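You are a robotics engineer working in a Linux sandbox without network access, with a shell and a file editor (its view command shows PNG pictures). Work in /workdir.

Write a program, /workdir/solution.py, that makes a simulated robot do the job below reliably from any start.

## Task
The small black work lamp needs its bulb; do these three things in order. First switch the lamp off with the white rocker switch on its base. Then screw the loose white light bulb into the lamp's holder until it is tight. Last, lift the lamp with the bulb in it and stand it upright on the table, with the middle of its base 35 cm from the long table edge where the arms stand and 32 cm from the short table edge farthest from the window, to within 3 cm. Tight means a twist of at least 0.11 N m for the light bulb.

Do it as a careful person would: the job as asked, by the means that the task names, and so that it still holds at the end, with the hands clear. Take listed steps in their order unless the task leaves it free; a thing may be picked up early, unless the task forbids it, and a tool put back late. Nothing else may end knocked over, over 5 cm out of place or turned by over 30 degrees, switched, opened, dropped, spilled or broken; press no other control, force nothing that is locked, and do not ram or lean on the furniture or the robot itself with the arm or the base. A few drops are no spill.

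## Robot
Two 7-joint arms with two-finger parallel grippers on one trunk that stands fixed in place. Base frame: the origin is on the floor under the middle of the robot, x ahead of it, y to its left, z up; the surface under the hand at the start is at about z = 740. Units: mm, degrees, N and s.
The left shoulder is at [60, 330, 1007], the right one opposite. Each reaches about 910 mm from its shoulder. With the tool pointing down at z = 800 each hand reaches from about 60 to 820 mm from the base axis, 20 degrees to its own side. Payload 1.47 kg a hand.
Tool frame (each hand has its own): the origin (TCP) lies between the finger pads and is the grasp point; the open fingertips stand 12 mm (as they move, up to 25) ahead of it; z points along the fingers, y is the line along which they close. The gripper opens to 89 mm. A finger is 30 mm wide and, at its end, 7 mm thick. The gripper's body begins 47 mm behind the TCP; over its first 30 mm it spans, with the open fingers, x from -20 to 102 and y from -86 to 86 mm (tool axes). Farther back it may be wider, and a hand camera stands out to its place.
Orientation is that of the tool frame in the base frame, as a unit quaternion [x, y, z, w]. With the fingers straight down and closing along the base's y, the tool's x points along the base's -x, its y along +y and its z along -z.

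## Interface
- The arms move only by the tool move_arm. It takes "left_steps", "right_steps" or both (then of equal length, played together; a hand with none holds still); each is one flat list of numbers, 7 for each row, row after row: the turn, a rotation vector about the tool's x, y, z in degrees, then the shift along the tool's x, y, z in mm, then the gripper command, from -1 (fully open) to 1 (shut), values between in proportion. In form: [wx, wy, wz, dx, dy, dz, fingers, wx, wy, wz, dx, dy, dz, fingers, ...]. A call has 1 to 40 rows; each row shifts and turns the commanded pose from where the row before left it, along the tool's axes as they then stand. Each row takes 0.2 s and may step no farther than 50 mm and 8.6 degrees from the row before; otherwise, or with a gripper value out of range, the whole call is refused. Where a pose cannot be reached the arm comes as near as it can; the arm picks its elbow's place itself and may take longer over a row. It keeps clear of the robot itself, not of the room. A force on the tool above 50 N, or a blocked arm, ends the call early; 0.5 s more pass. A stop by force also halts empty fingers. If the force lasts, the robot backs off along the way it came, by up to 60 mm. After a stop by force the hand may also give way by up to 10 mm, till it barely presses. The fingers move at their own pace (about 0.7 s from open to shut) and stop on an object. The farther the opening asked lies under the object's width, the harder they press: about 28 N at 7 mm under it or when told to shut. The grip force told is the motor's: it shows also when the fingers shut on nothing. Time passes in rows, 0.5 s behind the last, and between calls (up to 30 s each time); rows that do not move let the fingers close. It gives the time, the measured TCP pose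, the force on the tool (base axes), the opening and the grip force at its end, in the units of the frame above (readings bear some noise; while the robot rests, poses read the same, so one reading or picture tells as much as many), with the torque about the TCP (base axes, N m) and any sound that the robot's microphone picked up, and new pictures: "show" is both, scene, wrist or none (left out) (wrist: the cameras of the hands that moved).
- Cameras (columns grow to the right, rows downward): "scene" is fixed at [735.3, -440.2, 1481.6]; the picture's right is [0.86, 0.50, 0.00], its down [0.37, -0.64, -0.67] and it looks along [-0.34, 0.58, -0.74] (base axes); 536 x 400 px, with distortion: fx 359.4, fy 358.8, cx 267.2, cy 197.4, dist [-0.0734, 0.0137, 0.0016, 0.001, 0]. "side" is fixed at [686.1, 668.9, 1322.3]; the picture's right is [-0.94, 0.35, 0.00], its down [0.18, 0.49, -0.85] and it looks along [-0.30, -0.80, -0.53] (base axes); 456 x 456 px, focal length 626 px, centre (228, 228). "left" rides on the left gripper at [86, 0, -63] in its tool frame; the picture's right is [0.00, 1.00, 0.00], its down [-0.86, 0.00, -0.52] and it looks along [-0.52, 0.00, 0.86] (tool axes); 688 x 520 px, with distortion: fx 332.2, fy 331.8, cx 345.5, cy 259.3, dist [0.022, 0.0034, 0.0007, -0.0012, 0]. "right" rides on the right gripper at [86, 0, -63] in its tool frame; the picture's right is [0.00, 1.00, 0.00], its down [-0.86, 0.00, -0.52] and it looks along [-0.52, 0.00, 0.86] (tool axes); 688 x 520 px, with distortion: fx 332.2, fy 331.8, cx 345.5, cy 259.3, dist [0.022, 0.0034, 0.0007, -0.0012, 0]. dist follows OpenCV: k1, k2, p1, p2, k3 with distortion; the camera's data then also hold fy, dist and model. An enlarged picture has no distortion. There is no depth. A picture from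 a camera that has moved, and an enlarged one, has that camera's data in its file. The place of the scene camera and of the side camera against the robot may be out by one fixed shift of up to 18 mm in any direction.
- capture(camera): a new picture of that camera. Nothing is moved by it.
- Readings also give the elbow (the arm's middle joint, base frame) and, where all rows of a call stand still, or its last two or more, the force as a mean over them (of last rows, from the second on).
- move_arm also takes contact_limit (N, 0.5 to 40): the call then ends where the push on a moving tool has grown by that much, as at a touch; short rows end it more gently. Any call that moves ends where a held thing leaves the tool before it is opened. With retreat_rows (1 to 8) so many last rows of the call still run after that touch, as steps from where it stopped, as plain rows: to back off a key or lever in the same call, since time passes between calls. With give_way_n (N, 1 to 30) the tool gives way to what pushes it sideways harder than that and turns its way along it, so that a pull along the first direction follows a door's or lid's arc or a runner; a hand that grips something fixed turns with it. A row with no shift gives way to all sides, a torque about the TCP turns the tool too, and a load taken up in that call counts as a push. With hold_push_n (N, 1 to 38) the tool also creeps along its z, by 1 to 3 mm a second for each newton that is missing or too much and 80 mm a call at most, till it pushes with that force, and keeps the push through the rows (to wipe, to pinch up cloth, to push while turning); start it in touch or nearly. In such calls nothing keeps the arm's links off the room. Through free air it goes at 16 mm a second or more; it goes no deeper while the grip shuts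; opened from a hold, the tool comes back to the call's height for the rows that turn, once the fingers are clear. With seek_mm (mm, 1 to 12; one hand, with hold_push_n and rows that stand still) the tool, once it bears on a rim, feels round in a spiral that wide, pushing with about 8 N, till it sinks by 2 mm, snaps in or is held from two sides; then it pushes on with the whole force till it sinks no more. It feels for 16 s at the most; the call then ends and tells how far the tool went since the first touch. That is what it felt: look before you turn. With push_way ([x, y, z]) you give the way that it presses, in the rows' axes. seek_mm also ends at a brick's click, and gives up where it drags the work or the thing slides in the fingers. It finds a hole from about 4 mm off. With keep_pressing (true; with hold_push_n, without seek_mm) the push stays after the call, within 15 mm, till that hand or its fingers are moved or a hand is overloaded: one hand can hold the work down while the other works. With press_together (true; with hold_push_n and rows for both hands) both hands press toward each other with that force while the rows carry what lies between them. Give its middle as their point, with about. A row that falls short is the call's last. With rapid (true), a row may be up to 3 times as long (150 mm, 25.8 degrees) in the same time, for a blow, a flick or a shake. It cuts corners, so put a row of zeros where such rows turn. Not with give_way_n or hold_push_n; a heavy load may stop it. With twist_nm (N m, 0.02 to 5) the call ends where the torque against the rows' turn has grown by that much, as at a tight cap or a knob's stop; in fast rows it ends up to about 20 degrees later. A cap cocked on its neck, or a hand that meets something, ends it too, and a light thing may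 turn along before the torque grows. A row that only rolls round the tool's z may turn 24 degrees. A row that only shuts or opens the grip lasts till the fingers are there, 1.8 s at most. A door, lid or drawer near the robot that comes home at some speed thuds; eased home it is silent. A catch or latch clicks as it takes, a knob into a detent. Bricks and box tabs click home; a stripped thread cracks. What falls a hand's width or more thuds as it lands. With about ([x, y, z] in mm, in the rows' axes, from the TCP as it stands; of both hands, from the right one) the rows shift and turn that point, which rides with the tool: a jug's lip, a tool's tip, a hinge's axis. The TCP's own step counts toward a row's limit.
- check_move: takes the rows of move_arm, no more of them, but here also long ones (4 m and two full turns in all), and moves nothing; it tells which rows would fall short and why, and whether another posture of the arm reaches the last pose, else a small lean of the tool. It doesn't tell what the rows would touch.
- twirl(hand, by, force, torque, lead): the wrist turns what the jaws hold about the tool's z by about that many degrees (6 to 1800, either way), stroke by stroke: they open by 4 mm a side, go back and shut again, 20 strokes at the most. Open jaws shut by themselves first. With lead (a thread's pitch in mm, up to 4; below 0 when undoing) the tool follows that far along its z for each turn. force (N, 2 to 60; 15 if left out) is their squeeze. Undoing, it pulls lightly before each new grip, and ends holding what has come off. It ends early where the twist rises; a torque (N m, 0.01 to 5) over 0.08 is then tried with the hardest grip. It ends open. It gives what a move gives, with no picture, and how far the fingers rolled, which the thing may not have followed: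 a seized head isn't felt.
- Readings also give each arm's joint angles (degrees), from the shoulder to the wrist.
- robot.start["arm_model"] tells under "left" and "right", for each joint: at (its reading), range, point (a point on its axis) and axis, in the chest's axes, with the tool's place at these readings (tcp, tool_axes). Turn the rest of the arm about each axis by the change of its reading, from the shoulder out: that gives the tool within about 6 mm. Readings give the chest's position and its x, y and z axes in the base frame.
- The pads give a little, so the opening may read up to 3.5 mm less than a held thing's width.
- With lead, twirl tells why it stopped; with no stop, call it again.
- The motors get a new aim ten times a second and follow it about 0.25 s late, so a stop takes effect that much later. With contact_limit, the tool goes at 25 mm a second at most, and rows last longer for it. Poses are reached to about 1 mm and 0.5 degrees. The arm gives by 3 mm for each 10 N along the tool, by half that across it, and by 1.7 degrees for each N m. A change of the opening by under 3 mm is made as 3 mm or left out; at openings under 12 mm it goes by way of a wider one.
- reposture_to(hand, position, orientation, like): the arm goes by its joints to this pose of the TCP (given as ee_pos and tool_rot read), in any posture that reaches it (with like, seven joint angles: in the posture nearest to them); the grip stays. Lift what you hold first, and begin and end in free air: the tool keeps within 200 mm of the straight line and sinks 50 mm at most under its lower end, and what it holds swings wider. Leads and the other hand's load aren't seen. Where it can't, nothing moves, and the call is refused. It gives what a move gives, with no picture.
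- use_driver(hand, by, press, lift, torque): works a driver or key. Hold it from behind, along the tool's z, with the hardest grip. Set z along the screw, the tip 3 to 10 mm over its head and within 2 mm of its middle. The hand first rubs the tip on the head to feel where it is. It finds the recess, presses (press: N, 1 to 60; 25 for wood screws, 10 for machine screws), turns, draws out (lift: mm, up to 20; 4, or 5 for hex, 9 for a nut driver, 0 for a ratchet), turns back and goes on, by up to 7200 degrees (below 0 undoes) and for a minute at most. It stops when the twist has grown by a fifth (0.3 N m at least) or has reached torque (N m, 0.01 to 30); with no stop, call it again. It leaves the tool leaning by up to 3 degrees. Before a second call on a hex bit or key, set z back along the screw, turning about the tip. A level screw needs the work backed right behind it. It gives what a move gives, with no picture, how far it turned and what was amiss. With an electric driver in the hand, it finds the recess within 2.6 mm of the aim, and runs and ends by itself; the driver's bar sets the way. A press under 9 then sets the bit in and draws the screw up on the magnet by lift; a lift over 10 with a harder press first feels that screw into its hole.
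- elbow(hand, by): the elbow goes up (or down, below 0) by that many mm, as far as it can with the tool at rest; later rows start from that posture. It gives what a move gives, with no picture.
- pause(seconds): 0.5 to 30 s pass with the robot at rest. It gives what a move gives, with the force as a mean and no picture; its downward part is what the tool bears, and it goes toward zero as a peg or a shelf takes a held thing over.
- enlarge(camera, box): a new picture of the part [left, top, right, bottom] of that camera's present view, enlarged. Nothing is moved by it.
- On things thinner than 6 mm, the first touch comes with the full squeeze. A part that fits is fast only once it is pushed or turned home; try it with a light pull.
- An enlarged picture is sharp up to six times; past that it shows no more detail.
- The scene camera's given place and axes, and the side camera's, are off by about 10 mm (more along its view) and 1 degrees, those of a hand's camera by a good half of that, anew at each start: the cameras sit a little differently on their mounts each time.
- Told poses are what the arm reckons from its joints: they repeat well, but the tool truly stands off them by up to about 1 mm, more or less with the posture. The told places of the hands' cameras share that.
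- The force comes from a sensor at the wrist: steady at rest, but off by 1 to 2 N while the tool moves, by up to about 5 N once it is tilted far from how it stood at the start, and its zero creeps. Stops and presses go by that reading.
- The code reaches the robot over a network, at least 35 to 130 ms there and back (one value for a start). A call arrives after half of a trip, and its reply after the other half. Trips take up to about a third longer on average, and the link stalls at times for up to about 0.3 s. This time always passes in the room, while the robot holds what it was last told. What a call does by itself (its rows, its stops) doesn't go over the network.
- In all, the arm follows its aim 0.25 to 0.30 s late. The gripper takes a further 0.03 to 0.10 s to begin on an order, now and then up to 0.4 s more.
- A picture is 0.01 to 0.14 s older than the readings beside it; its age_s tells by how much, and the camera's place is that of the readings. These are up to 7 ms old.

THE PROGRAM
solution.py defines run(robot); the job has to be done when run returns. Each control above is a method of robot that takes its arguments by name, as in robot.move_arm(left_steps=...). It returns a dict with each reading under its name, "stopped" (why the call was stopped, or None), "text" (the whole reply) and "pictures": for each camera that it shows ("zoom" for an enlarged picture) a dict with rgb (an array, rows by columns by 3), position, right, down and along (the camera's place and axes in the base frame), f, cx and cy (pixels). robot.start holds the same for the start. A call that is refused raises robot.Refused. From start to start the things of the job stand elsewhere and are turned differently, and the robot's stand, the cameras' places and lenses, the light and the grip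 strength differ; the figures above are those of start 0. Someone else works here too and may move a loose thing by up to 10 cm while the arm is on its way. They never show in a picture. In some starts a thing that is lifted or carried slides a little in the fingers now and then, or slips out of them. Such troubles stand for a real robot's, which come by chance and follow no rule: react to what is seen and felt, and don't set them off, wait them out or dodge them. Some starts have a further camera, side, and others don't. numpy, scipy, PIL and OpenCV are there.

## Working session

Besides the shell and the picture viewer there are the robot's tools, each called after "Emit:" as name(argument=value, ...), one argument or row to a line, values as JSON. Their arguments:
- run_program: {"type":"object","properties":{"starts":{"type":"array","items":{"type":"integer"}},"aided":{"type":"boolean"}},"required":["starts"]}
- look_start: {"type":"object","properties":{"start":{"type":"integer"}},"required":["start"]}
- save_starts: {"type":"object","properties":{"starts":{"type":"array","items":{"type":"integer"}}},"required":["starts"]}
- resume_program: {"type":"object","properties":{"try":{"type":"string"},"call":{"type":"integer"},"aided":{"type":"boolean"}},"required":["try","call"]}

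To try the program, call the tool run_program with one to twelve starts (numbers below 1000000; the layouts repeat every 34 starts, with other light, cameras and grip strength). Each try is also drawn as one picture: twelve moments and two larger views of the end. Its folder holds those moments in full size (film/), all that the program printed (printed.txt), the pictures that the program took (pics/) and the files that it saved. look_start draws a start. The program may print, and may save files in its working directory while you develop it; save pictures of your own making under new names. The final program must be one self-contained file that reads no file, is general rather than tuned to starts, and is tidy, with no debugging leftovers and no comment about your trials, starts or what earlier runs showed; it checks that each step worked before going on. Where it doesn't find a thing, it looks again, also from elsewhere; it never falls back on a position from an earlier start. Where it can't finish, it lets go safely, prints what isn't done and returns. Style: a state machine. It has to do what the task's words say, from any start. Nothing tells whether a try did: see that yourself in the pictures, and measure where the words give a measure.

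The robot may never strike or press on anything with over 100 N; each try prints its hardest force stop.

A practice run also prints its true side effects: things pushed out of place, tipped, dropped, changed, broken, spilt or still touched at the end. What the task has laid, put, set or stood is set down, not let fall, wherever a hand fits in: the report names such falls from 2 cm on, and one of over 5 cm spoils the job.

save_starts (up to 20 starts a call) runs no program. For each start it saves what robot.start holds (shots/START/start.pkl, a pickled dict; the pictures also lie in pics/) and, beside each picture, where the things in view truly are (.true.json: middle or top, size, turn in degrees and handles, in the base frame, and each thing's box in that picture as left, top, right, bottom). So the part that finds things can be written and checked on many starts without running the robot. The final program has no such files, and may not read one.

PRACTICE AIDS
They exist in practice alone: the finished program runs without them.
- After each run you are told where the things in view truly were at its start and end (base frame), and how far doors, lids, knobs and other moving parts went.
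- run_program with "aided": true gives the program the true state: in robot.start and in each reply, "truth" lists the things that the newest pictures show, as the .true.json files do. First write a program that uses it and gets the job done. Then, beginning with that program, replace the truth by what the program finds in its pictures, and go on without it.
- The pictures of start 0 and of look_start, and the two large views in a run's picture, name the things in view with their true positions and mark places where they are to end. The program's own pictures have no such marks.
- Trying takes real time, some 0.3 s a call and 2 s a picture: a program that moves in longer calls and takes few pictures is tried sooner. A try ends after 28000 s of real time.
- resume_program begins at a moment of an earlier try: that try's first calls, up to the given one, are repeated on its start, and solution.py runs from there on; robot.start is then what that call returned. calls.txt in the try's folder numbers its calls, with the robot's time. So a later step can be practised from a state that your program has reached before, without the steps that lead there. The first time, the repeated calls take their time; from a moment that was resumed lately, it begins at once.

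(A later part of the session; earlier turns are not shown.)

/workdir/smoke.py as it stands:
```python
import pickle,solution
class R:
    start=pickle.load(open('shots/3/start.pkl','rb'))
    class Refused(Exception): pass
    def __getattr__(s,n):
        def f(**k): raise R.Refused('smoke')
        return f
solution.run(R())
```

```bash
cd /workdir && ls && cat build.sh && wc -l src/*.py && free -m
```

```text
S.py
build.sh
c1.py
c2.py
c3.py
dg.py
e1.py
e2.py
ed.py
exp1.py
exp2.py
exp3.py
exp4.py
exp5.py
exp6.py
fe.py
g.py
harness.py
kin.py
lg.py
lib0.py
log.txt
montage.py
p2.py
pics
pk.py
pl.py
pr.py
runs
shots
show.py
smoke.py
solution.py
src
src_018
start0
t1.py
t10.py
t11.py
t12.py
t2.py
t20.py
t21.py
t3.py
t4.py
t5.py
t6.py
t7.py
t8.py
t9.py
truth.py
u1.py
u2.py
v
vf.py
viz.py
#!/bin/bash
cd /workdir; cat src/*.py > S.py
if [ "$1" = final ]; then cp S.py solution.py; else
ST=$(python - <<'P'
import re
s=open('/workdir/src/k_job.py').read(); s=s[s.index('# ---- states'):]
print([n for n in re.findall(r'def (\w+)\(self\):',s) if n!='next_step'])
P
)
(cat S.py; echo "_STATES=$ST"; cat harness.py) > solution.py; fi
python -c "import solution"
python smoke.py | tail -1; rm -f pics.pkl fits.pkl heights.npy; python -m pyflakes S.py 2>/dev/null | head
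  111 src/a_base.py
   63 src/b_view.py
   45 src/c_find.py
  197 src/d_fit.py
   84 src/e_rocker.py
   78 src/f_room.py
  188 src/g_arm.py
  156 src/h_plan.py
  138 src/i_sight.py
   95 src/j_options.py
  320 src/k_job.py
 1475 total
               total        used        free      shared  buff/cache   available
Mem:            3984         339        3428          13         438        3645
Swap:              0           0           0
```

```bash
cd /workdir && cat src/k_job.py
```

```text
# ---------------------------------------------------------------- the job

PRESS_FORCES = 14, 25, 38
PUSH, TWIST, TIGHTENING = 9.0, 0.15, 20.0
PATIENCE = 10


class Job:
    """Each state is a method that does one step, checks it, and gives the next state. Trouble leads to `recover`."""

    def __init__(self, robot):
        readings = dict(robot.start)
        self.arms = [Arm(robot, readings, side) for side in ("left", "right")]
        self.planner = Planner(self.arms)
        self.sight = Sight(self.arms, self.planner)
        self.switched_off = self.inserted = self.tight = self.placed = self.clicked = False
        self.arm = self.held_bulb = self.held_lamp = None
        self.goal = self.socket_side = self.unwound_yaw = self.picked_at = self.stroke = self.way = None
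        self.screwed = 0.0
        self.count = Counter()

    def run(self):
        state = self.survey
        while state and self.count["troubles"] < PATIENCE + 4:
            try:
                state = state()
            except Trouble as trouble:
                print(f"{state.__name__}: {trouble}")
                self.count["troubles"] += 1
                state = self.recover
        steps = {"switching the lamp off": self.switched_off, "screwing the bulb in": self.tight,
                 "standing the lamp at its place": self.placed}
        undone = [step for step, done in steps.items() if not done]
        print(f"Not done: {', '.join(undone)}." if undone else "The job is done.")

    # ---- helpers

    @property
    def foot(self):
        return self.sight.lamp.pose.origin

    @property
    def free_arms(self):
        return [arm for arm in self.arms if not len(arm.load)]

    def near_arms(self, point):
        return sorted(self.arms, key=lambda arm: np.linalg.norm(arm.shoulder - point) - 200 * (arm is self.arm))

    def approach(self, options, opening, **how):
        option = self.planner.approach(options, opening, **how)
        self.arm = option.arm
        return option

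    def take_hold(self, width, what):
        if abs(self.arm.grip(SHUT) - width) > 4.5:
            raise Trouble(f"the {what} is not between the fingers")

    def note_held_bulb(self, pose):
        """Notes where the bulb is while the hand has it; None when the hand has it no more."""
        self.held_bulb = pose and self.arm.pose.relative(pose)
        self.arm.load = self.held_bulb.place(BULB.hull) if pose else np.zeros((0, 3))

    def measure_held_bulb(self, view, search):
        tool = self.arm.pose
        origin, axes = tool.absolute(self.held_bulb)
        pivots = np.radians(np.arange(-search, search + 1, 6))
        pose = self.sight.measure_bulb(view, [Pose(origin, turn(a * tool.axes[:, 1]) @ axes) for a in pivots], search)
        self.note_held_bulb(pose)
        return pose

    def bear_down(self, unloaded):
        """Presses the lamp straight onto the table, so that it neither turns along nor tilts."""
        push = PUSH + np.clip((self.screwed - 780) / 20, 0, 12)
        for _ in range(5):
            excess = self.arm.read("force") - unloaded - push * UP
            if np.linalg.norm(excess) < 2.2:
                return
            self.arm.move([self.arm.pose.shifted(np.clip(excess * [0.25, 0.25, 0.5], -3, 3))], 1.5)

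    def twist(self, degrees, rate, **stops):
        """Turns the held bulb clockwise and follows its thread down; tells whether the turn was stopped."""
        start = self.arm.pose
        angles = np.linspace(0, degrees, int(np.ceil(degrees / rate)) + 1)[1:]
        stopped = self.arm.move([start.turned(-a, start.origin).shifted(-a / 360 * PITCH * UP) for a in angles], **stops)
        self.screwed -= np.degrees(turn_vector(self.arm.pose.axes @ start.axes.T)[2])
        return bool(stopped)

    def next_step(self):
        if not self.switched_off:
            return self.press_switch
        if not self.inserted:
            return self.insert_bulb if self.held_bulb else self.pick_bulb
        return self.inspect_lamp if self.tight else self.reach_bulb

    # ---- states: finding the things

    def survey(self):
        sight = self.sight
        sight.survey(self.free_arms)
        (bare, likeness), (crowned, crown) = (best_place([lamp_likeness(view, GRID, with_bulb) for view in sight.surveyed])
                                              for with_bulb in (False, True))
        if max(likeness, crown) < 0.3:
            raise Trouble("the lamp was not found")
        self.inserted = crown > 0.5 and not self.held_bulb
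        sight.things.clear()
        if self.inserted:
            sight.expect_assembled(crowned, (INSERTED + SEATED) / 2)
        else:
            sight.expect("lamp", Pose(bare, UPRIGHT))
            self.tight, self.screwed = False, 0.0
        return self.study_lamp

    def study_lamp(self):
        sight = self.sight
        fits = [sight.measure_lamp(sight.look_at_lamp([arm], side + np.array([0, 15, -15, 30, -30])))
                for arm in self.free_arms[::-1] for side in (185, 255)]
        if sight.read_switch(fits) < -0.15 * len(fits):
            self.switched_off = False
        if self.goal is None:
            self.goal, self.socket_side = measure_table(sight.views)
        self.unwound_yaw = sight.yaw + unwinding_turn(sight.latest(len(fits)), self.foot, sight.yaw, self.socket_side)
        return self.next_step() if self.inserted or self.held_bulb else self.find_bulb

    def find_bulb(self):
        self.sight.find_bulb()
        return self.next_step()

    # ---- states: the switch

    def press_switch(self):
        planned = self.foot
        options = press_options(self.planner, self.free_arms, planned, self.sight.yaw)
        arm, (ready, pressed), _ = self.planner.approach(options, SHUT, margins=(10, 2, 6))
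        self.sight.measure_lamp(arm)
        if np.linalg.norm(self.foot - planned) > 4:
            raise Trouble("the lamp has moved")
        above = pressed.shifted(self.foot - planned + 9 * UP)
        arm.creep([above])
        arm.settle(above)
        arm.move([arm.pose.shifted(-22 * UP)], 2, contact_limit=PRESS_FORCES[min(self.count["presses"], 2)])
        self.count["presses"] += 1
        self.clicked = "click" in arm.heard
        arm.go([above, ready], 15)
        self.sight.expect("lamp", self.sight.lamp.pose)
        return self.check_switch

    def check_switch(self):
        sight = self.sight
        offness = sight.read_switch([sight.measure_lamp(sight.look_at_switch(self.planner.working))])
        self.switched_off = offness > (-0.1 if self.clicked else 0.1)
        if not self.switched_off and self.count["presses"] >= len(PRESS_FORCES):
            raise Trouble("the switch is still on")
        return self.next_step()

    # ---- states: the bulb

    def pick_bulb(self):
        planned = self.sight.bulb.pose
        options = pick_options(self.near_arms(planned.origin), planned, self.foot)
        arm, (_, grasp, lifted, *_), _ = self.approach(options, AJAR, margins=(15, 5, 3))
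        bulb = self.sight.measure_bulb(arm.view(self.sight.bulb.hull), [planned], 8)
        grasp = grasp.shifted(bulb.origin - planned.origin)
        arm.creep([grasp.shifted(-45 * grasp.axes[:, 2]), grasp])
        arm.settle(grasp)
        self.take_hold(2 * GLOBE_RADIUS, "bulb")
        del self.sight.things["bulb"]
        self.picked_at = on_table(bulb.origin)
        self.note_held_bulb(bulb)
        arm.go([lifted], 20)
        return self.insert_bulb

    def insert_bulb(self):
        arm, sight = self.arm, self.sight
        self.measure_held_bulb(arm.view(arm.pose.place(arm.load)), 18)
        wanted = azimuth(arm.pose.axes[:, 0]) - 35 * (self.count["insertions"] % 3)
        options = [Option(arm, insertion(self.held_bulb, self.foot, side), side)
                   for side in sorted(SIDES, key=lambda side: abs(wrap(side - wanted)))]
        side = self.approach(options, 2 * GLOBE_RADIUS, step=25).detail
        self.measure_held_bulb(arm.view(arm.pose.place(arm.load)), 18)
        mouth = self.foot + RIM_HEIGHT * UP
        for _ in range(4):
            arm.creep([holding(self.held_bulb, on_table(mouth, HOVER_HEIGHT), side)])
            view = arm.view(np.r_[sight.lamp.hull, arm.pose.place(arm.load)])
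            bulb = self.measure_held_bulb(view, 6)
            lamp = Fit(view, LAMP, [sight.lamp.pose], 10, screens=[Thing(BULB, bulb)])
            if lamp.support < 0.55:
                raise Trouble("the holder is not where it was expected")
            mouth = lamp.pose.place(RIM_HEIGHT * UP)
            miss = (mouth - bulb.place(-CAP_DEPTH * UP)) * [1, 1, 0]
            if np.linalg.norm(miss) < 1.5 and bulb.axes[2, 2] > np.cos(np.radians(1.5)):
                break
        self.count["insertions"] += 1
        aim = arm.pose.shifted(miss)
        arm.move([aim.shifted(-2 * UP), aim.shifted(-32 * UP)], 2, contact_limit=6)
        height = arm.pose.place(self.held_bulb.origin)[2] - TABLE_Z
        if height > INSERTED + 4:
            raise Trouble("the cap did not go into the holder")
        arm.grip(AJAR)
        self.note_held_bulb(None)
        sight.expect_assembled(self.foot, INSERTED)
        sight.measure_assembled(arm)
        self.inserted = True
        return self.reach_bulb

    def reach_bulb(self):
        globe = self.sight.bulb.pose.origin
        self.stroke = self.approach(stroke_options(self.planner, self.near_arms(globe), globe), AJAR).detail
        return self.grip_bulb

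    def grip_bulb(self):
        self.sight.measure_assembled(self.arm)
        self.arm.settle(swing(self.stroke, self.sight.bulb.pose.origin)[0])
        return self.screw_bulb

    def screw_bulb(self):
        arm = self.arm
        unloaded = arm.force_at_rest()
        self.take_hold(2 * GLOBE_RADIUS, "bulb")
        self.bear_down(unloaded)
        resisted = self.twist(self.stroke.span - TIGHTENING, 5, twist_nm=TWIST - 0.04)
        if resisted:
            self.bear_down(unloaded)
            resisted = self.twist(0.7 * TIGHTENING, 1.5, twist_nm=TWIST)
        if resisted:
            self.bear_down(unloaded)
            self.twist(0.3 * TIGHTENING, 1.5)
        arm.grip(AJAR)
        if resisted:
            self.tight = self.sight.measure_assembled(arm)[1] < SEATED + (3.0 if self.screwed > 650 else 1.5)
            if not self.tight:
                raise Trouble("the bulb binds before it is seated")
            return self.inspect_lamp
        if self.screwed > 1100:
            raise Trouble("the bulb does not get tight")
        arm.go(swing(self.stroke, self.sight.bulb.pose.origin)[:1])
        return self.grip_bulb

    # ---- states: the lamp

    def inspect_lamp(self):
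        lamp, _ = self.sight.measure_assembled(self.sight.look_at_switch(self.near_arms(self.foot)))
        if self.sight.read_switch([lamp]) < -0.15:
            return self.study_lamp
        upright = lamp.pose.axes[2, 2] > np.cos(np.radians(2.5))
        self.placed = self.count["carries"] > 0 and upright and np.linalg.norm(self.foot - self.goal) < 12
        return self.finish if self.placed or self.count["carries"] >= 8 else self.lift_lamp

    def lift_lamp(self):
        planned, winding = self.foot, self.unwound_yaw - self.sight.yaw
        options = carry_options(self.near_arms((planned + self.goal) / 2), planned, self.goal, winding)
        arm, (_, take, lifted, *self.way, _, _), _ = self.approach(options, AJAR)
        self.sight.measure_assembled(arm)
        take, lifted = take.shifted(self.foot - planned), lifted.shifted(self.foot - planned)
        arm.creep([take])
        arm.settle(take)
        self.take_hold(HOLDER_WIDTH, "holder")
        self.held_lamp = arm.pose.relative(self.sight.lamp.pose)
        arm.go([lifted], 8)
        return self.carry_lamp

    def carry_lamp(self):
        arm = self.arm
        start = arm.pose
        guess = start.absolute(self.held_lamp)
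        lamp = Fit(arm.view(guess.place(LAMP.hull)), LAMP, [guess], 12, tilt=3.0)
        if lamp.support < 0.5 or lamp.pose.gap(guess)[0] > 10:
            raise Trouble("the lamp slid in the fingers")
        self.count["carries"] += 1
        steps = path([start, *self.way], 5, 3)
        if any(arm.move(steps[k:k + 8], 6.5, 4, contact_limit=3.5) for k in range(0, len(steps), 8)):
            reached = np.argmin([sum(arm.pose.gap(step)) for step in steps])
            arm.go([steps[max(reached - 4, 0)]], 5, 3)
            self.count["tugs"] += 1
            if self.count["tugs"] % 2 == 0:
                self.unwound_yaw -= 360 * np.sign(self.unwound_yaw - self.sight.yaw)
            raise Trouble("the lamp was held back on its way")
        return self.set_lamp_down

    def set_lamp_down(self):
        arm, held, self.held_lamp = self.arm, self.held_lamp, None
        arm.move([Pose(on_table(arm.pose.origin, HOLDER_GRIP_HEIGHT - 8), arm.pose.axes)], 2, contact_limit=10)
        arm.grip(AJAR)
        self.sight.yaw += azimuth(-arm.pose.axes[:, 2]) % 360 - azimuth(-held.axes[2]) % 360
        self.sight.expect_assembled(on_table(arm.pose.origin), SEATED)
        arm.creep([stepped_back(arm.pose)])
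        return self.inspect_lamp

    # ---- states: after trouble, and at the end

    def recover(self):
        if self.held_lamp:
            return self.set_lamp_down
        if self.held_bulb and abs(self.arm.grip(SHUT) - 2 * GLOBE_RADIUS) > 6:
            self.note_held_bulb(None)
        for arm in self.arms:
            if arm in self.free_arms and 20 < arm.read("width") < AJAR - 5:
                arm.grip(AJAR)
            self.planner.park(arm)
        if self.count["troubles"] < PATIENCE:
            return self.survey
        return self.put_bulb_back if self.held_bulb else None

    def put_bulb_back(self):
        options = [Option(self.arm, [holding(self.held_bulb, self.picked_at + (CAP_DEPTH + up) * UP, side) for up in (40, -5)])
                   for side in SIDES]
        arm, (_, down), _ = self.approach(options, 2 * GLOBE_RADIUS, step=25)
        arm.move([down], 2, contact_limit=4)
        arm.grip(AJAR)
        self.note_held_bulb(None)
        return self.finish

    def finish(self):
        for arm in self.arms:
            self.planner.park(arm)


def run(robot):
    Job(robot).run()
```

```bash
cd /workdir && cat src/a_base.py src/b_view.py src/c_find.py src/d_fit.py
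```

```text
"""Switches the work lamp off, screws its bulb in and stands the lamp at a measured place on the table.

Both hand cameras look at the lamp and the bulb; models of the two are fitted to the pictures, which also
calibrates the cameras. Every motion is first played through on a model of the arm and of the room.
The job itself is the state machine in `Job`. Units are mm, degrees, N and N m, in the base frame.
"""
import itertools
from collections import Counter, deque, namedtuple

import cv2
import numpy as np
from scipy import ndimage
from scipy.optimize import least_squares
from scipy.spatial.transform import Rotation

UP = np.array([0.0, 0.0, 1.0])
TABLE_Z = 740.0
FROM_LONG_EDGE, FROM_SHORT_EDGE = 350.0, 320.0


class Trouble(Exception):
    """A step did not go as planned."""


# ---------------------------------------------------------------- geometry

def unit(v):
    return v / np.linalg.norm(v, axis=-1, keepdims=True)


def turn(vector):
    """Rotation matrix of a rotation vector in radians."""
    return cv2.Rodrigues(np.asarray(vector, float))[0]


def turn_vector(matrix):
    return cv2.Rodrigues(np.ascontiguousarray(matrix))[0].ravel()


def about_z(degrees):
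    return turn([0.0, 0.0, np.radians(degrees)])


def heading(degrees):
    a = np.radians(degrees)
    return np.stack([np.cos(a), np.sin(a), np.zeros_like(a)], -1)


def azimuth(v):
    return np.degrees(np.arctan2(v[..., 1], v[..., 0]))


def wrap(degrees):
    return (degrees + 180.0) % 360.0 - 180.0


def ramp(x, low, high):
    return np.clip((x - low) / (high - low), 0.0, 1.0)


def soften(r):
    """Residuals whose squares give outliers little weight."""
    return np.sign(r) * np.sqrt(np.log1p(r * r))


def on_table(xy, height=0.0):
    return np.array([xy[0], xy[1], TABLE_Z + height])


def leaning(side, lean, roll=0.0):
    """Tool axes with the fingers down and the body leaning toward azimuth `side`, where at roll 0 the camera is."""
    return about_z(side) @ turn([0.0, np.radians(lean), 0.0]) @ np.diag([1.0, -1.0, -1.0]) @ about_z(roll)


class Pose(namedtuple("Pose", "origin axes")):
    def place(self, points):
        return self.origin + points @ self.axes.T

    def local(self, points):
        return (points - self.origin) @ self.axes

    def relative(self, other):
        """The pose `other` in this frame."""
        return Pose(self.local(other.origin), self.axes.T @ other.axes)

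    def absolute(self, other):
        """The pose that is `other` in this frame."""
        return Pose(self.place(other.origin), self.axes @ other.axes)

    def shifted(self, by):
        return Pose(self.origin + by, self.axes)

    def turned(self, degrees, centre):
        """This pose turned about the vertical through `centre`."""
        rotation = about_z(degrees)
        return Pose(centre + rotation @ (self.origin - centre), rotation @ self.axes)

    def gap(self, other):
        angle = np.linalg.norm(turn_vector(self.axes.T @ other.axes))
        return np.linalg.norm(other.origin - self.origin), np.degrees(angle)


def path(poses, step, angle):
    """The poses after the first, with more between them so that none is over `step` and `angle` from the last."""
    out = []
    for a, b in zip(poses, poses[1:]):
        count = int(np.ceil(max(*np.divide(a.gap(b), (step, angle)), 0.01)))
        twist = turn_vector(a.axes.T @ b.axes)
        for share in np.arange(1, count + 1) / count:
            out.append(Pose(a.origin + share * (b.origin - a.origin), a.axes @ turn(share * twist)))
    return out


# ---------------------------------------------------------------- pictures

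class View:
    """A hand camera's picture without distortion.

    `light` and `blueness` are measured against the table's wood, and `ground` marks bare wood or carpet.
    `mount` is that camera's estimated error (shift, turn); `hand` is the gripper, which hides a part of the scene.
    """

    def __init__(self, picture, mount, hand):
        self.mount, self.hand = mount, hand
        self.told_eye = np.array(picture["position"], float)
        self.told_axes = unit(np.array([picture["right"], picture["down"], picture["along"]], float))
        self.f, self.centre = picture["f"], np.array([picture["cx"], picture["cy"]])
        rgb = picture["rgb"]
        if "dist" in picture:
            ideal = np.array([[self.f, 0, self.centre[0]], [0, self.f, self.centre[1]], [0, 0, 1]])
            real = ideal.copy()
            real[1, 1] = picture["fy"]
            maps = cv2.initUndistortRectifyMap(real, np.array(picture["dist"], float), None, ideal, rgb.shape[1::-1], cv2.CV_32F)
            rgb = cv2.remap(rgb, *maps, cv2.INTER_LINEAR, borderMode=cv2.BORDER_REPLICATE)
        self.size = np.array(rgb.shape[1::-1])
        red, green, blue = cv2.split(np.log(cv2.GaussianBlur(rgb.astype(np.float32), (0, 0), 0.8) + 6))
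        self.light, self.blueness, greenness = (red + green + blue) / 3, blue - red, green - (red + blue) / 2
        wood = (self.blueness < -0.3) & (self.blueness > -0.8) & (greenness > 0.04) & (self.light > 4.2)
        if wood.sum() < 500:
            wood = self.blueness <= np.percentile(self.blueness, 20)
        self.light -= np.median(self.light[wood])
        self.blueness -= np.percentile(self.blueness[wood], 40)
        greenness -= np.median(greenness[wood])
        self.ground = (np.abs(self.blueness) < 0.19) & (np.abs(greenness + 0.02) < 0.07) & (self.light > -0.9)

    def camera(self, mount=None):
        mount = self.mount if mount is None else mount
        return self.told_eye + mount[:3] @ self.told_axes, turn(mount[3:]) @ self.told_axes

    @property
    def eye(self):
        return self.camera()[0]

    def project(self, points, mount=None):
        eye, axes = self.camera(mount)
        local = (points - eye) @ axes.T
        return self.centre + self.f * local[..., :2] / np.maximum(local[..., 2:], 1e-3)

    def pixels(self, image, uv, outside=0.0):
        flat = np.clip(uv.reshape(-1, 2), -9, 9999).astype(np.float32)
        padded = np.concatenate([flat, np.zeros((1024 - len(flat) % 1024, 2), np.float32)]).reshape(-1, 1024, 2)
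        values = cv2.remap(image, padded, None, cv2.INTER_LINEAR, borderValue=(outside,) * 3)
        return values.reshape((-1,) + image.shape[2:])[:len(flat)].reshape(uv.shape[:-1] + image.shape[2:])

    def sample(self, image, points, outside=0.0):
        return self.pixels(image, self.project(points), outside)

    @property
    def pale(self):
        return ramp(self.blueness, 0.10, 0.24) * ramp(self.light, -0.55, -0.3)

    @property
    def dark(self):
        return ramp(-self.light, 0.35, 0.7) * ramp(self.blueness, 0.05, 0.2)


GRID_X, GRID_Y = np.arange(200.0, 900.0, 4.0), np.arange(-500.0, 500.0, 4.0)
GRID = np.stack(np.meshgrid(GRID_X, GRID_Y, [TABLE_Z], indexing="ij"), -1)[:, :, 0]


def lamp_likeness(view, feet, with_bulb):
    """How much the picture looks as if the lamp stood at each of `feet`."""
    near = unit((view.eye - feet) * [1, 1, 0])
    side = np.cross(UP, near)

    def mean(image, spots):
        return np.mean([view.sample(image, feet + a * near + b * side + c * UP) for a, b, c in spots], axis=0)

    arc = np.radians([-100, -65, -30, 0, 30, 65, 100])
    dark, pale = view.dark, view.pale
    base = mean(dark, [(31 * np.cos(a), 31 * np.sin(a), 13) for a in arc])
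    around = mean(dark, [(47 * np.cos(a), 47 * np.sin(a), 0) for a in arc])
    if with_bulb:
        return np.sqrt(np.clip(base - around, 0, 1) * globe_likeness(view, feet + SEATED * UP))
    holder = mean(pale, [(0, -15, 101), (0, 15, 101), (15, 0, 101), (-15, 0, 101), (18, 0, 90), (18, 0, 75), (18, 0, 60)])
    beside = mean(pale, [(0, s * 26, h) for s in (-1, 1) for h in (65, 85, 101)])
    return np.sqrt(np.clip(base - around, 0, 1) * np.clip(holder - beside, 0, 1))


def globe_likeness(view, centres):
    """How much the picture looks as if the bulb's globe were at each of `centres`."""
    sight = unit(centres - view.eye)
    a = unit(np.cross(sight, [0.6, 0.8, 0.0]))
    b = np.cross(sight, a)
    pale = view.pale * ramp(view.light, -0.3, -0.05)

    def ring(radius, count):
        angles = np.arange(count) * 2 * np.pi / count
        return np.array([view.sample(pale, centres + radius * (np.cos(t) * a + np.sin(t) * b)) for t in angles])

    rim = ring(21, 12)
    return np.clip(rim - ring(33, 12), 0, 1).mean(0) * ring(11, 6).mean(0)


def best_place(maps):
    """The grid cell on which three pictures agree best, each allowed a small camera error, and their mean likeness."""
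    agreed = np.sort([ndimage.maximum_filter(m, 5) for m in maps], axis=0)[-3:].mean(0)
    cell = np.unravel_index(np.argmax(agreed + 0.3 * ndimage.gaussian_filter(np.mean(maps, 0), 1.5)), agreed.shape)
    return GRID[cell], agreed[cell]


class Shape:
    """A solid of revolution: its outline (height, radius), its crisp circles, and a globe round the origin.

    `flanks` are the ranges of height over which its sides show as edges; `marks` are two heights on its axis.
    """

    def __init__(self, outline, circles, flanks, marks, globe=0.0):
        self.heights, self.radii = np.array(outline, float).T
        self.circles, self.flanks, self.globe = circles, flanks, globe
        self.marks = np.outer(marks, UP)
        height, radius = np.mgrid[-150:200, 0:150]
        self.field = ndimage.distance_transform_edt((radius > self.radius(height)) & (np.hypot(height, radius) >= globe))
        rings = [*outline, *((globe * np.sin(a), globe * np.cos(a)) for a in np.radians([0, 45, 85]) if globe)]
        self.hull = np.concatenate([r * heading(np.arange(0, 360, 30.0)) + h * UP for h, r in rings])

    def radius(self, height):
        return np.interp(height, self.heights, self.radii, left=-1, right=-1)

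    def distance(self, points):
        cells = [points[..., 2] + 150, np.hypot(points[..., 0], points[..., 1])]
        return ndimage.map_coordinates(self.field, cells, order=1, mode="nearest")

    def hides(self, points, eye):
        ray = points[..., None, :] + np.arange(2.0, 130.0, 2.0)[:, None] * unit(eye - points)[..., None, :]
        inside = np.hypot(ray[..., 0], ray[..., 1]) < self.radius(ray[..., 2]) - 0.7
        return (inside | (np.linalg.norm(ray, axis=-1) < self.globe - 0.7)).any(-1)

    def contour(self, eye):
        """Points and tangents of the edges that are seen from `eye`, all in the solid's own frame."""
        points, tangents = [], []
        for height, radius in self.circles:
            out = heading(np.linspace(0, 360, int(20 + radius), endpoint=False))
            points.append(radius * out + height * UP)
            tangents.append(np.cross(UP, out))
        for low, high in self.flanks:
            height = np.arange(low, high, 2.5)
            radius = self.radius(height)
            slope = self.radius(height + 0.5) - self.radius(height - 0.5)
            cosine = (radius + slope * (eye[2] - height)) / np.hypot(*eye[:2])
            seen = np.abs(cosine) < 1
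            for sign in (-1, 1):
                out = heading(azimuth(eye) + sign * np.degrees(np.arccos(cosine[seen])))
                points.append(radius[seen, None] * out + height[seen, None] * UP)
                tangents.append(unit(slope[seen, None] * out + UP))
        if self.globe:
            sight, share = unit(eye), self.globe / np.linalg.norm(eye)
            a = unit(np.cross(sight, [0.6, 0.8, 0.0]))
            out = heading(np.arange(0, 360, 6.0)) @ np.array([a, np.cross(sight, a), sight])
            rim = self.globe * (share * sight + np.sqrt(1 - share ** 2) * out)
            free = (rim[:, 2] > self.heights[-1]) & ~self.hides(rim, 2 * rim - eye)
            points.append(rim[free])
            tangents.append(np.cross(sight, out[free]))
        points, tangents = np.concatenate(points), np.concatenate(tangents)
        seen = ~self.hides(points, eye)
        return points[seen], tangents[seen]


RIM_HEIGHT, CAP_DEPTH, GLOBE_RADIUS = 101.0, 78.3, 26.9
INSERTED, SEATED, PITCH = 161.5, 154.3, 3.6
HOLDER_WIDTH, HOLDER_GRIP_HEIGHT = 36.6, 78.0
LAMP = Shape([(0, 38.5), (13, 38.5), (16, 5), (53.4, 5), (53.5, 18.3), (RIM_HEIGHT, 18.3)], flanks=[(56, 99)],
             circles=[(RIM_HEIGHT, 18.35), (RIM_HEIGHT, 13.5), (53.5, 18.3), (1, 38.5), (12.7, 38.5)], marks=(10, RIM_HEIGHT))
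BULB = Shape([(-CAP_DEPTH, 12.0), (-53.1, 12.5), (-44, 13.8), (-34, 18.2), (-29, 19.8), (-15, 22.3)], globe=GLOBE_RADIUS,
             flanks=[(-71, -54), (-52, -18)], circles=[(-53.1, 12.4), (-72.7, 12.0)], marks=(0, -60))


class Thing:
    """A shape at rest in one place, and what the cameras saw of it there."""

    def __init__(self, shape, pose):
        self.shape, self.pose, self.sightings = shape, pose, []

    @property
    def hull(self):
        return self.pose.place(self.shape.hull)

    def distance(self, points):
        return self.shape.distance(self.pose.local(points))

    def hides(self, points, eye):
        return self.shape.hides(self.pose.local(points), self.pose.local(eye))


class Fit:
    """A shape laid onto the edges of one picture.

    It is sought within `search` mm of the guessed poses and may tilt by about `tilt` degrees; the things in
    `screens` may hide parts of it. `support` is the share of its contour on which an edge was found.
    """

    def __init__(self, view, shape, guesses, search, tilt=1.0, screens=()):
        self.view, self.shape, self.screens = view, shape, screens
        self.scale = view.f / np.linalg.norm(guesses[0].origin - view.eye)
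        blurred = cv2.GaussianBlur(np.dstack([view.light, 1.5 * view.blueness]), (0, 0), max(0.25 * self.scale, 0.5))
        self.slopes = [cv2.Sobel(blurred, cv2.CV_32F, *order) * self.scale / 8 for order in ((1, 0), (0, 1))]
        self.pose = guess = max((self.slide(guess, search) for guess in guesses), key=lambda found: found[0])[1]
        for reach in (3.0, 2.0, 1.2, 1.0):
            self.snap(reach)
            self.settle(guess, tilt)
        del self.slopes
        self.support = np.sum(np.abs(self.misses(self.pose)) < 0.5) / max(self.count, 50)

    @property
    def pose(self):
        """Kept relative to the camera, so that it follows when the camera's calibration gets better."""
        eye, axes = self.view.camera()
        return Pose(eye + self.relative.origin @ axes, axes.T @ self.relative.axes)

    @pose.setter
    def pose(self, pose):
        eye, axes = self.view.camera()
        self.relative = Pose(axes @ (pose.origin - eye), axes @ pose.axes)

    def trace(self, pose):
        """The contour's points in sight, their pixels and its normals there."""
        points, tangents = self.shape.contour(pose.local(self.view.eye))
        uv = self.view.project(pose.place(points))
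        along = unit(self.view.project(pose.place(points + 0.1 * tangents)) - uv + 1e-9)
        seen = np.all((uv > 3) & (uv < self.view.size - 4), axis=1)
        for thing in (self.view.hand, *self.screens):
            seen &= ~thing.hides(pose.place(points), self.view.eye)
        return points[seen], uv[seen], along[seen, ::-1] * [1, -1]

    def strength(self, uv, normals):
        across = sum(self.view.pixels(self.slopes[k], uv) * normals[..., k, None] for k in (0, 1))
        return np.linalg.norm(across, axis=-1)

    def slide(self, guess, search):
        steps = np.arange(-search, search + 0.1, 0.6)
        shifts = np.stack(np.meshgrid(steps, steps), -1).reshape(-1, 1, 2)
        eye, axes = self.view.camera()
        best = -1.0, guess
        for farther in np.arange(-(search // 4), search // 4 + 1) * 4.0:
            pose = guess.shifted(farther * unit(guess.origin - eye))
            points, uv, normals = self.trace(pose)
            depth = (pose.place(points) - eye) @ axes[2]
            strengths = (self.strength(uv + self.view.f * row / depth[:, None], normals) for row in np.array_split(shifts, 8))
            score = np.concatenate([np.tanh(strength / 0.15).sum(1) for strength in strengths]) / max(len(uv), 50)
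            if score.max() > best[0]:
                best = score.max(), pose.shifted(shifts[score.argmax(), 0] @ axes[:2])
        return best

    def snap(self, reach):
        points, uv, normals = self.trace(self.pose)
        offsets = np.arange(-reach, reach + 0.01, 0.1)
        line = uv[:, None] + self.scale * offsets[:, None] * normals[:, None]
        strength = self.strength(line, normals[:, None])
        peak = np.argmax(strength * np.exp(-(offsets / reach) ** 2), axis=1)
        rows = np.arange(len(uv))
        for _ in range(4):
            around = np.clip(peak[:, None] + [-1, 0, 1], 0, len(offsets) - 1)
            peak = around[rows, strength[rows[:, None], around].argmax(1)]
        good = (strength[rows, peak] > 0.05) & (peak > 0) & (peak < len(offsets) - 1)
        self.count = len(uv)
        self.points, self.normals, self.edges = points[good], normals[good], line[rows, peak][good]

    def misses(self, pose):
        """How far, in mm, the edges found lie from the shape at that pose."""
        return np.sum((self.view.project(pose.place(self.points)) - self.edges) * self.normals, axis=1) / self.scale

    def settle(self, guess, tilt):
        start = self.pose

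        def moved(x):
            return Pose(start.origin + x[:3], turn(np.radians(x[3:])) @ start.axes)

        def residuals(x):
            pose = moved(x)
            drift = np.degrees(turn_vector(pose.axes @ guess.axes.T))
            return np.r_[soften(self.misses(pose) / 0.3), (pose.origin - guess.origin) / 5, drift / tilt]

        self.pose = moved(least_squares(residuals, np.zeros(6), max_nfev=15).x)


def calibrate(mounts, things):
    """Finds the cameras' mounting errors and the things' places that agree best with all sightings."""
    usual = np.array([4, 4, 10, 0.008, 0.008, 0.008])
    split = 6 * len(mounts)

    def residuals(x):
        trial = {id(mount): error * usual for mount, error in zip(mounts, x[:split].reshape(-1, 6))}
        out = [x[:split]]
        for thing, shift in zip(things, x[split:].reshape(-1, 2)):
            marks = thing.pose.place(thing.shape.marks) + np.r_[shift, 0]
            for fit in thing.sightings:
                eye, axes = fit.view.camera(trial[id(fit.view.mount)])
                misses = (marks - eye) @ axes.T - fit.relative.place(thing.shape.marks)
                out.append(2 * soften((misses / [1.0, 1.0, 2.0]).ravel()))
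        return np.concatenate(out)

    x = least_squares(residuals, np.r_[np.ravel(np.divide(mounts, usual)), np.zeros(2 * len(things))], max_nfev=60).x
    for mount, error in zip(mounts, x[:split].reshape(-1, 6)):
        mount[:] = error * usual
    for thing, shift in zip(things, x[split:].reshape(-1, 2)):
        thing.pose = thing.pose.shifted(np.r_[shift, 0])
```

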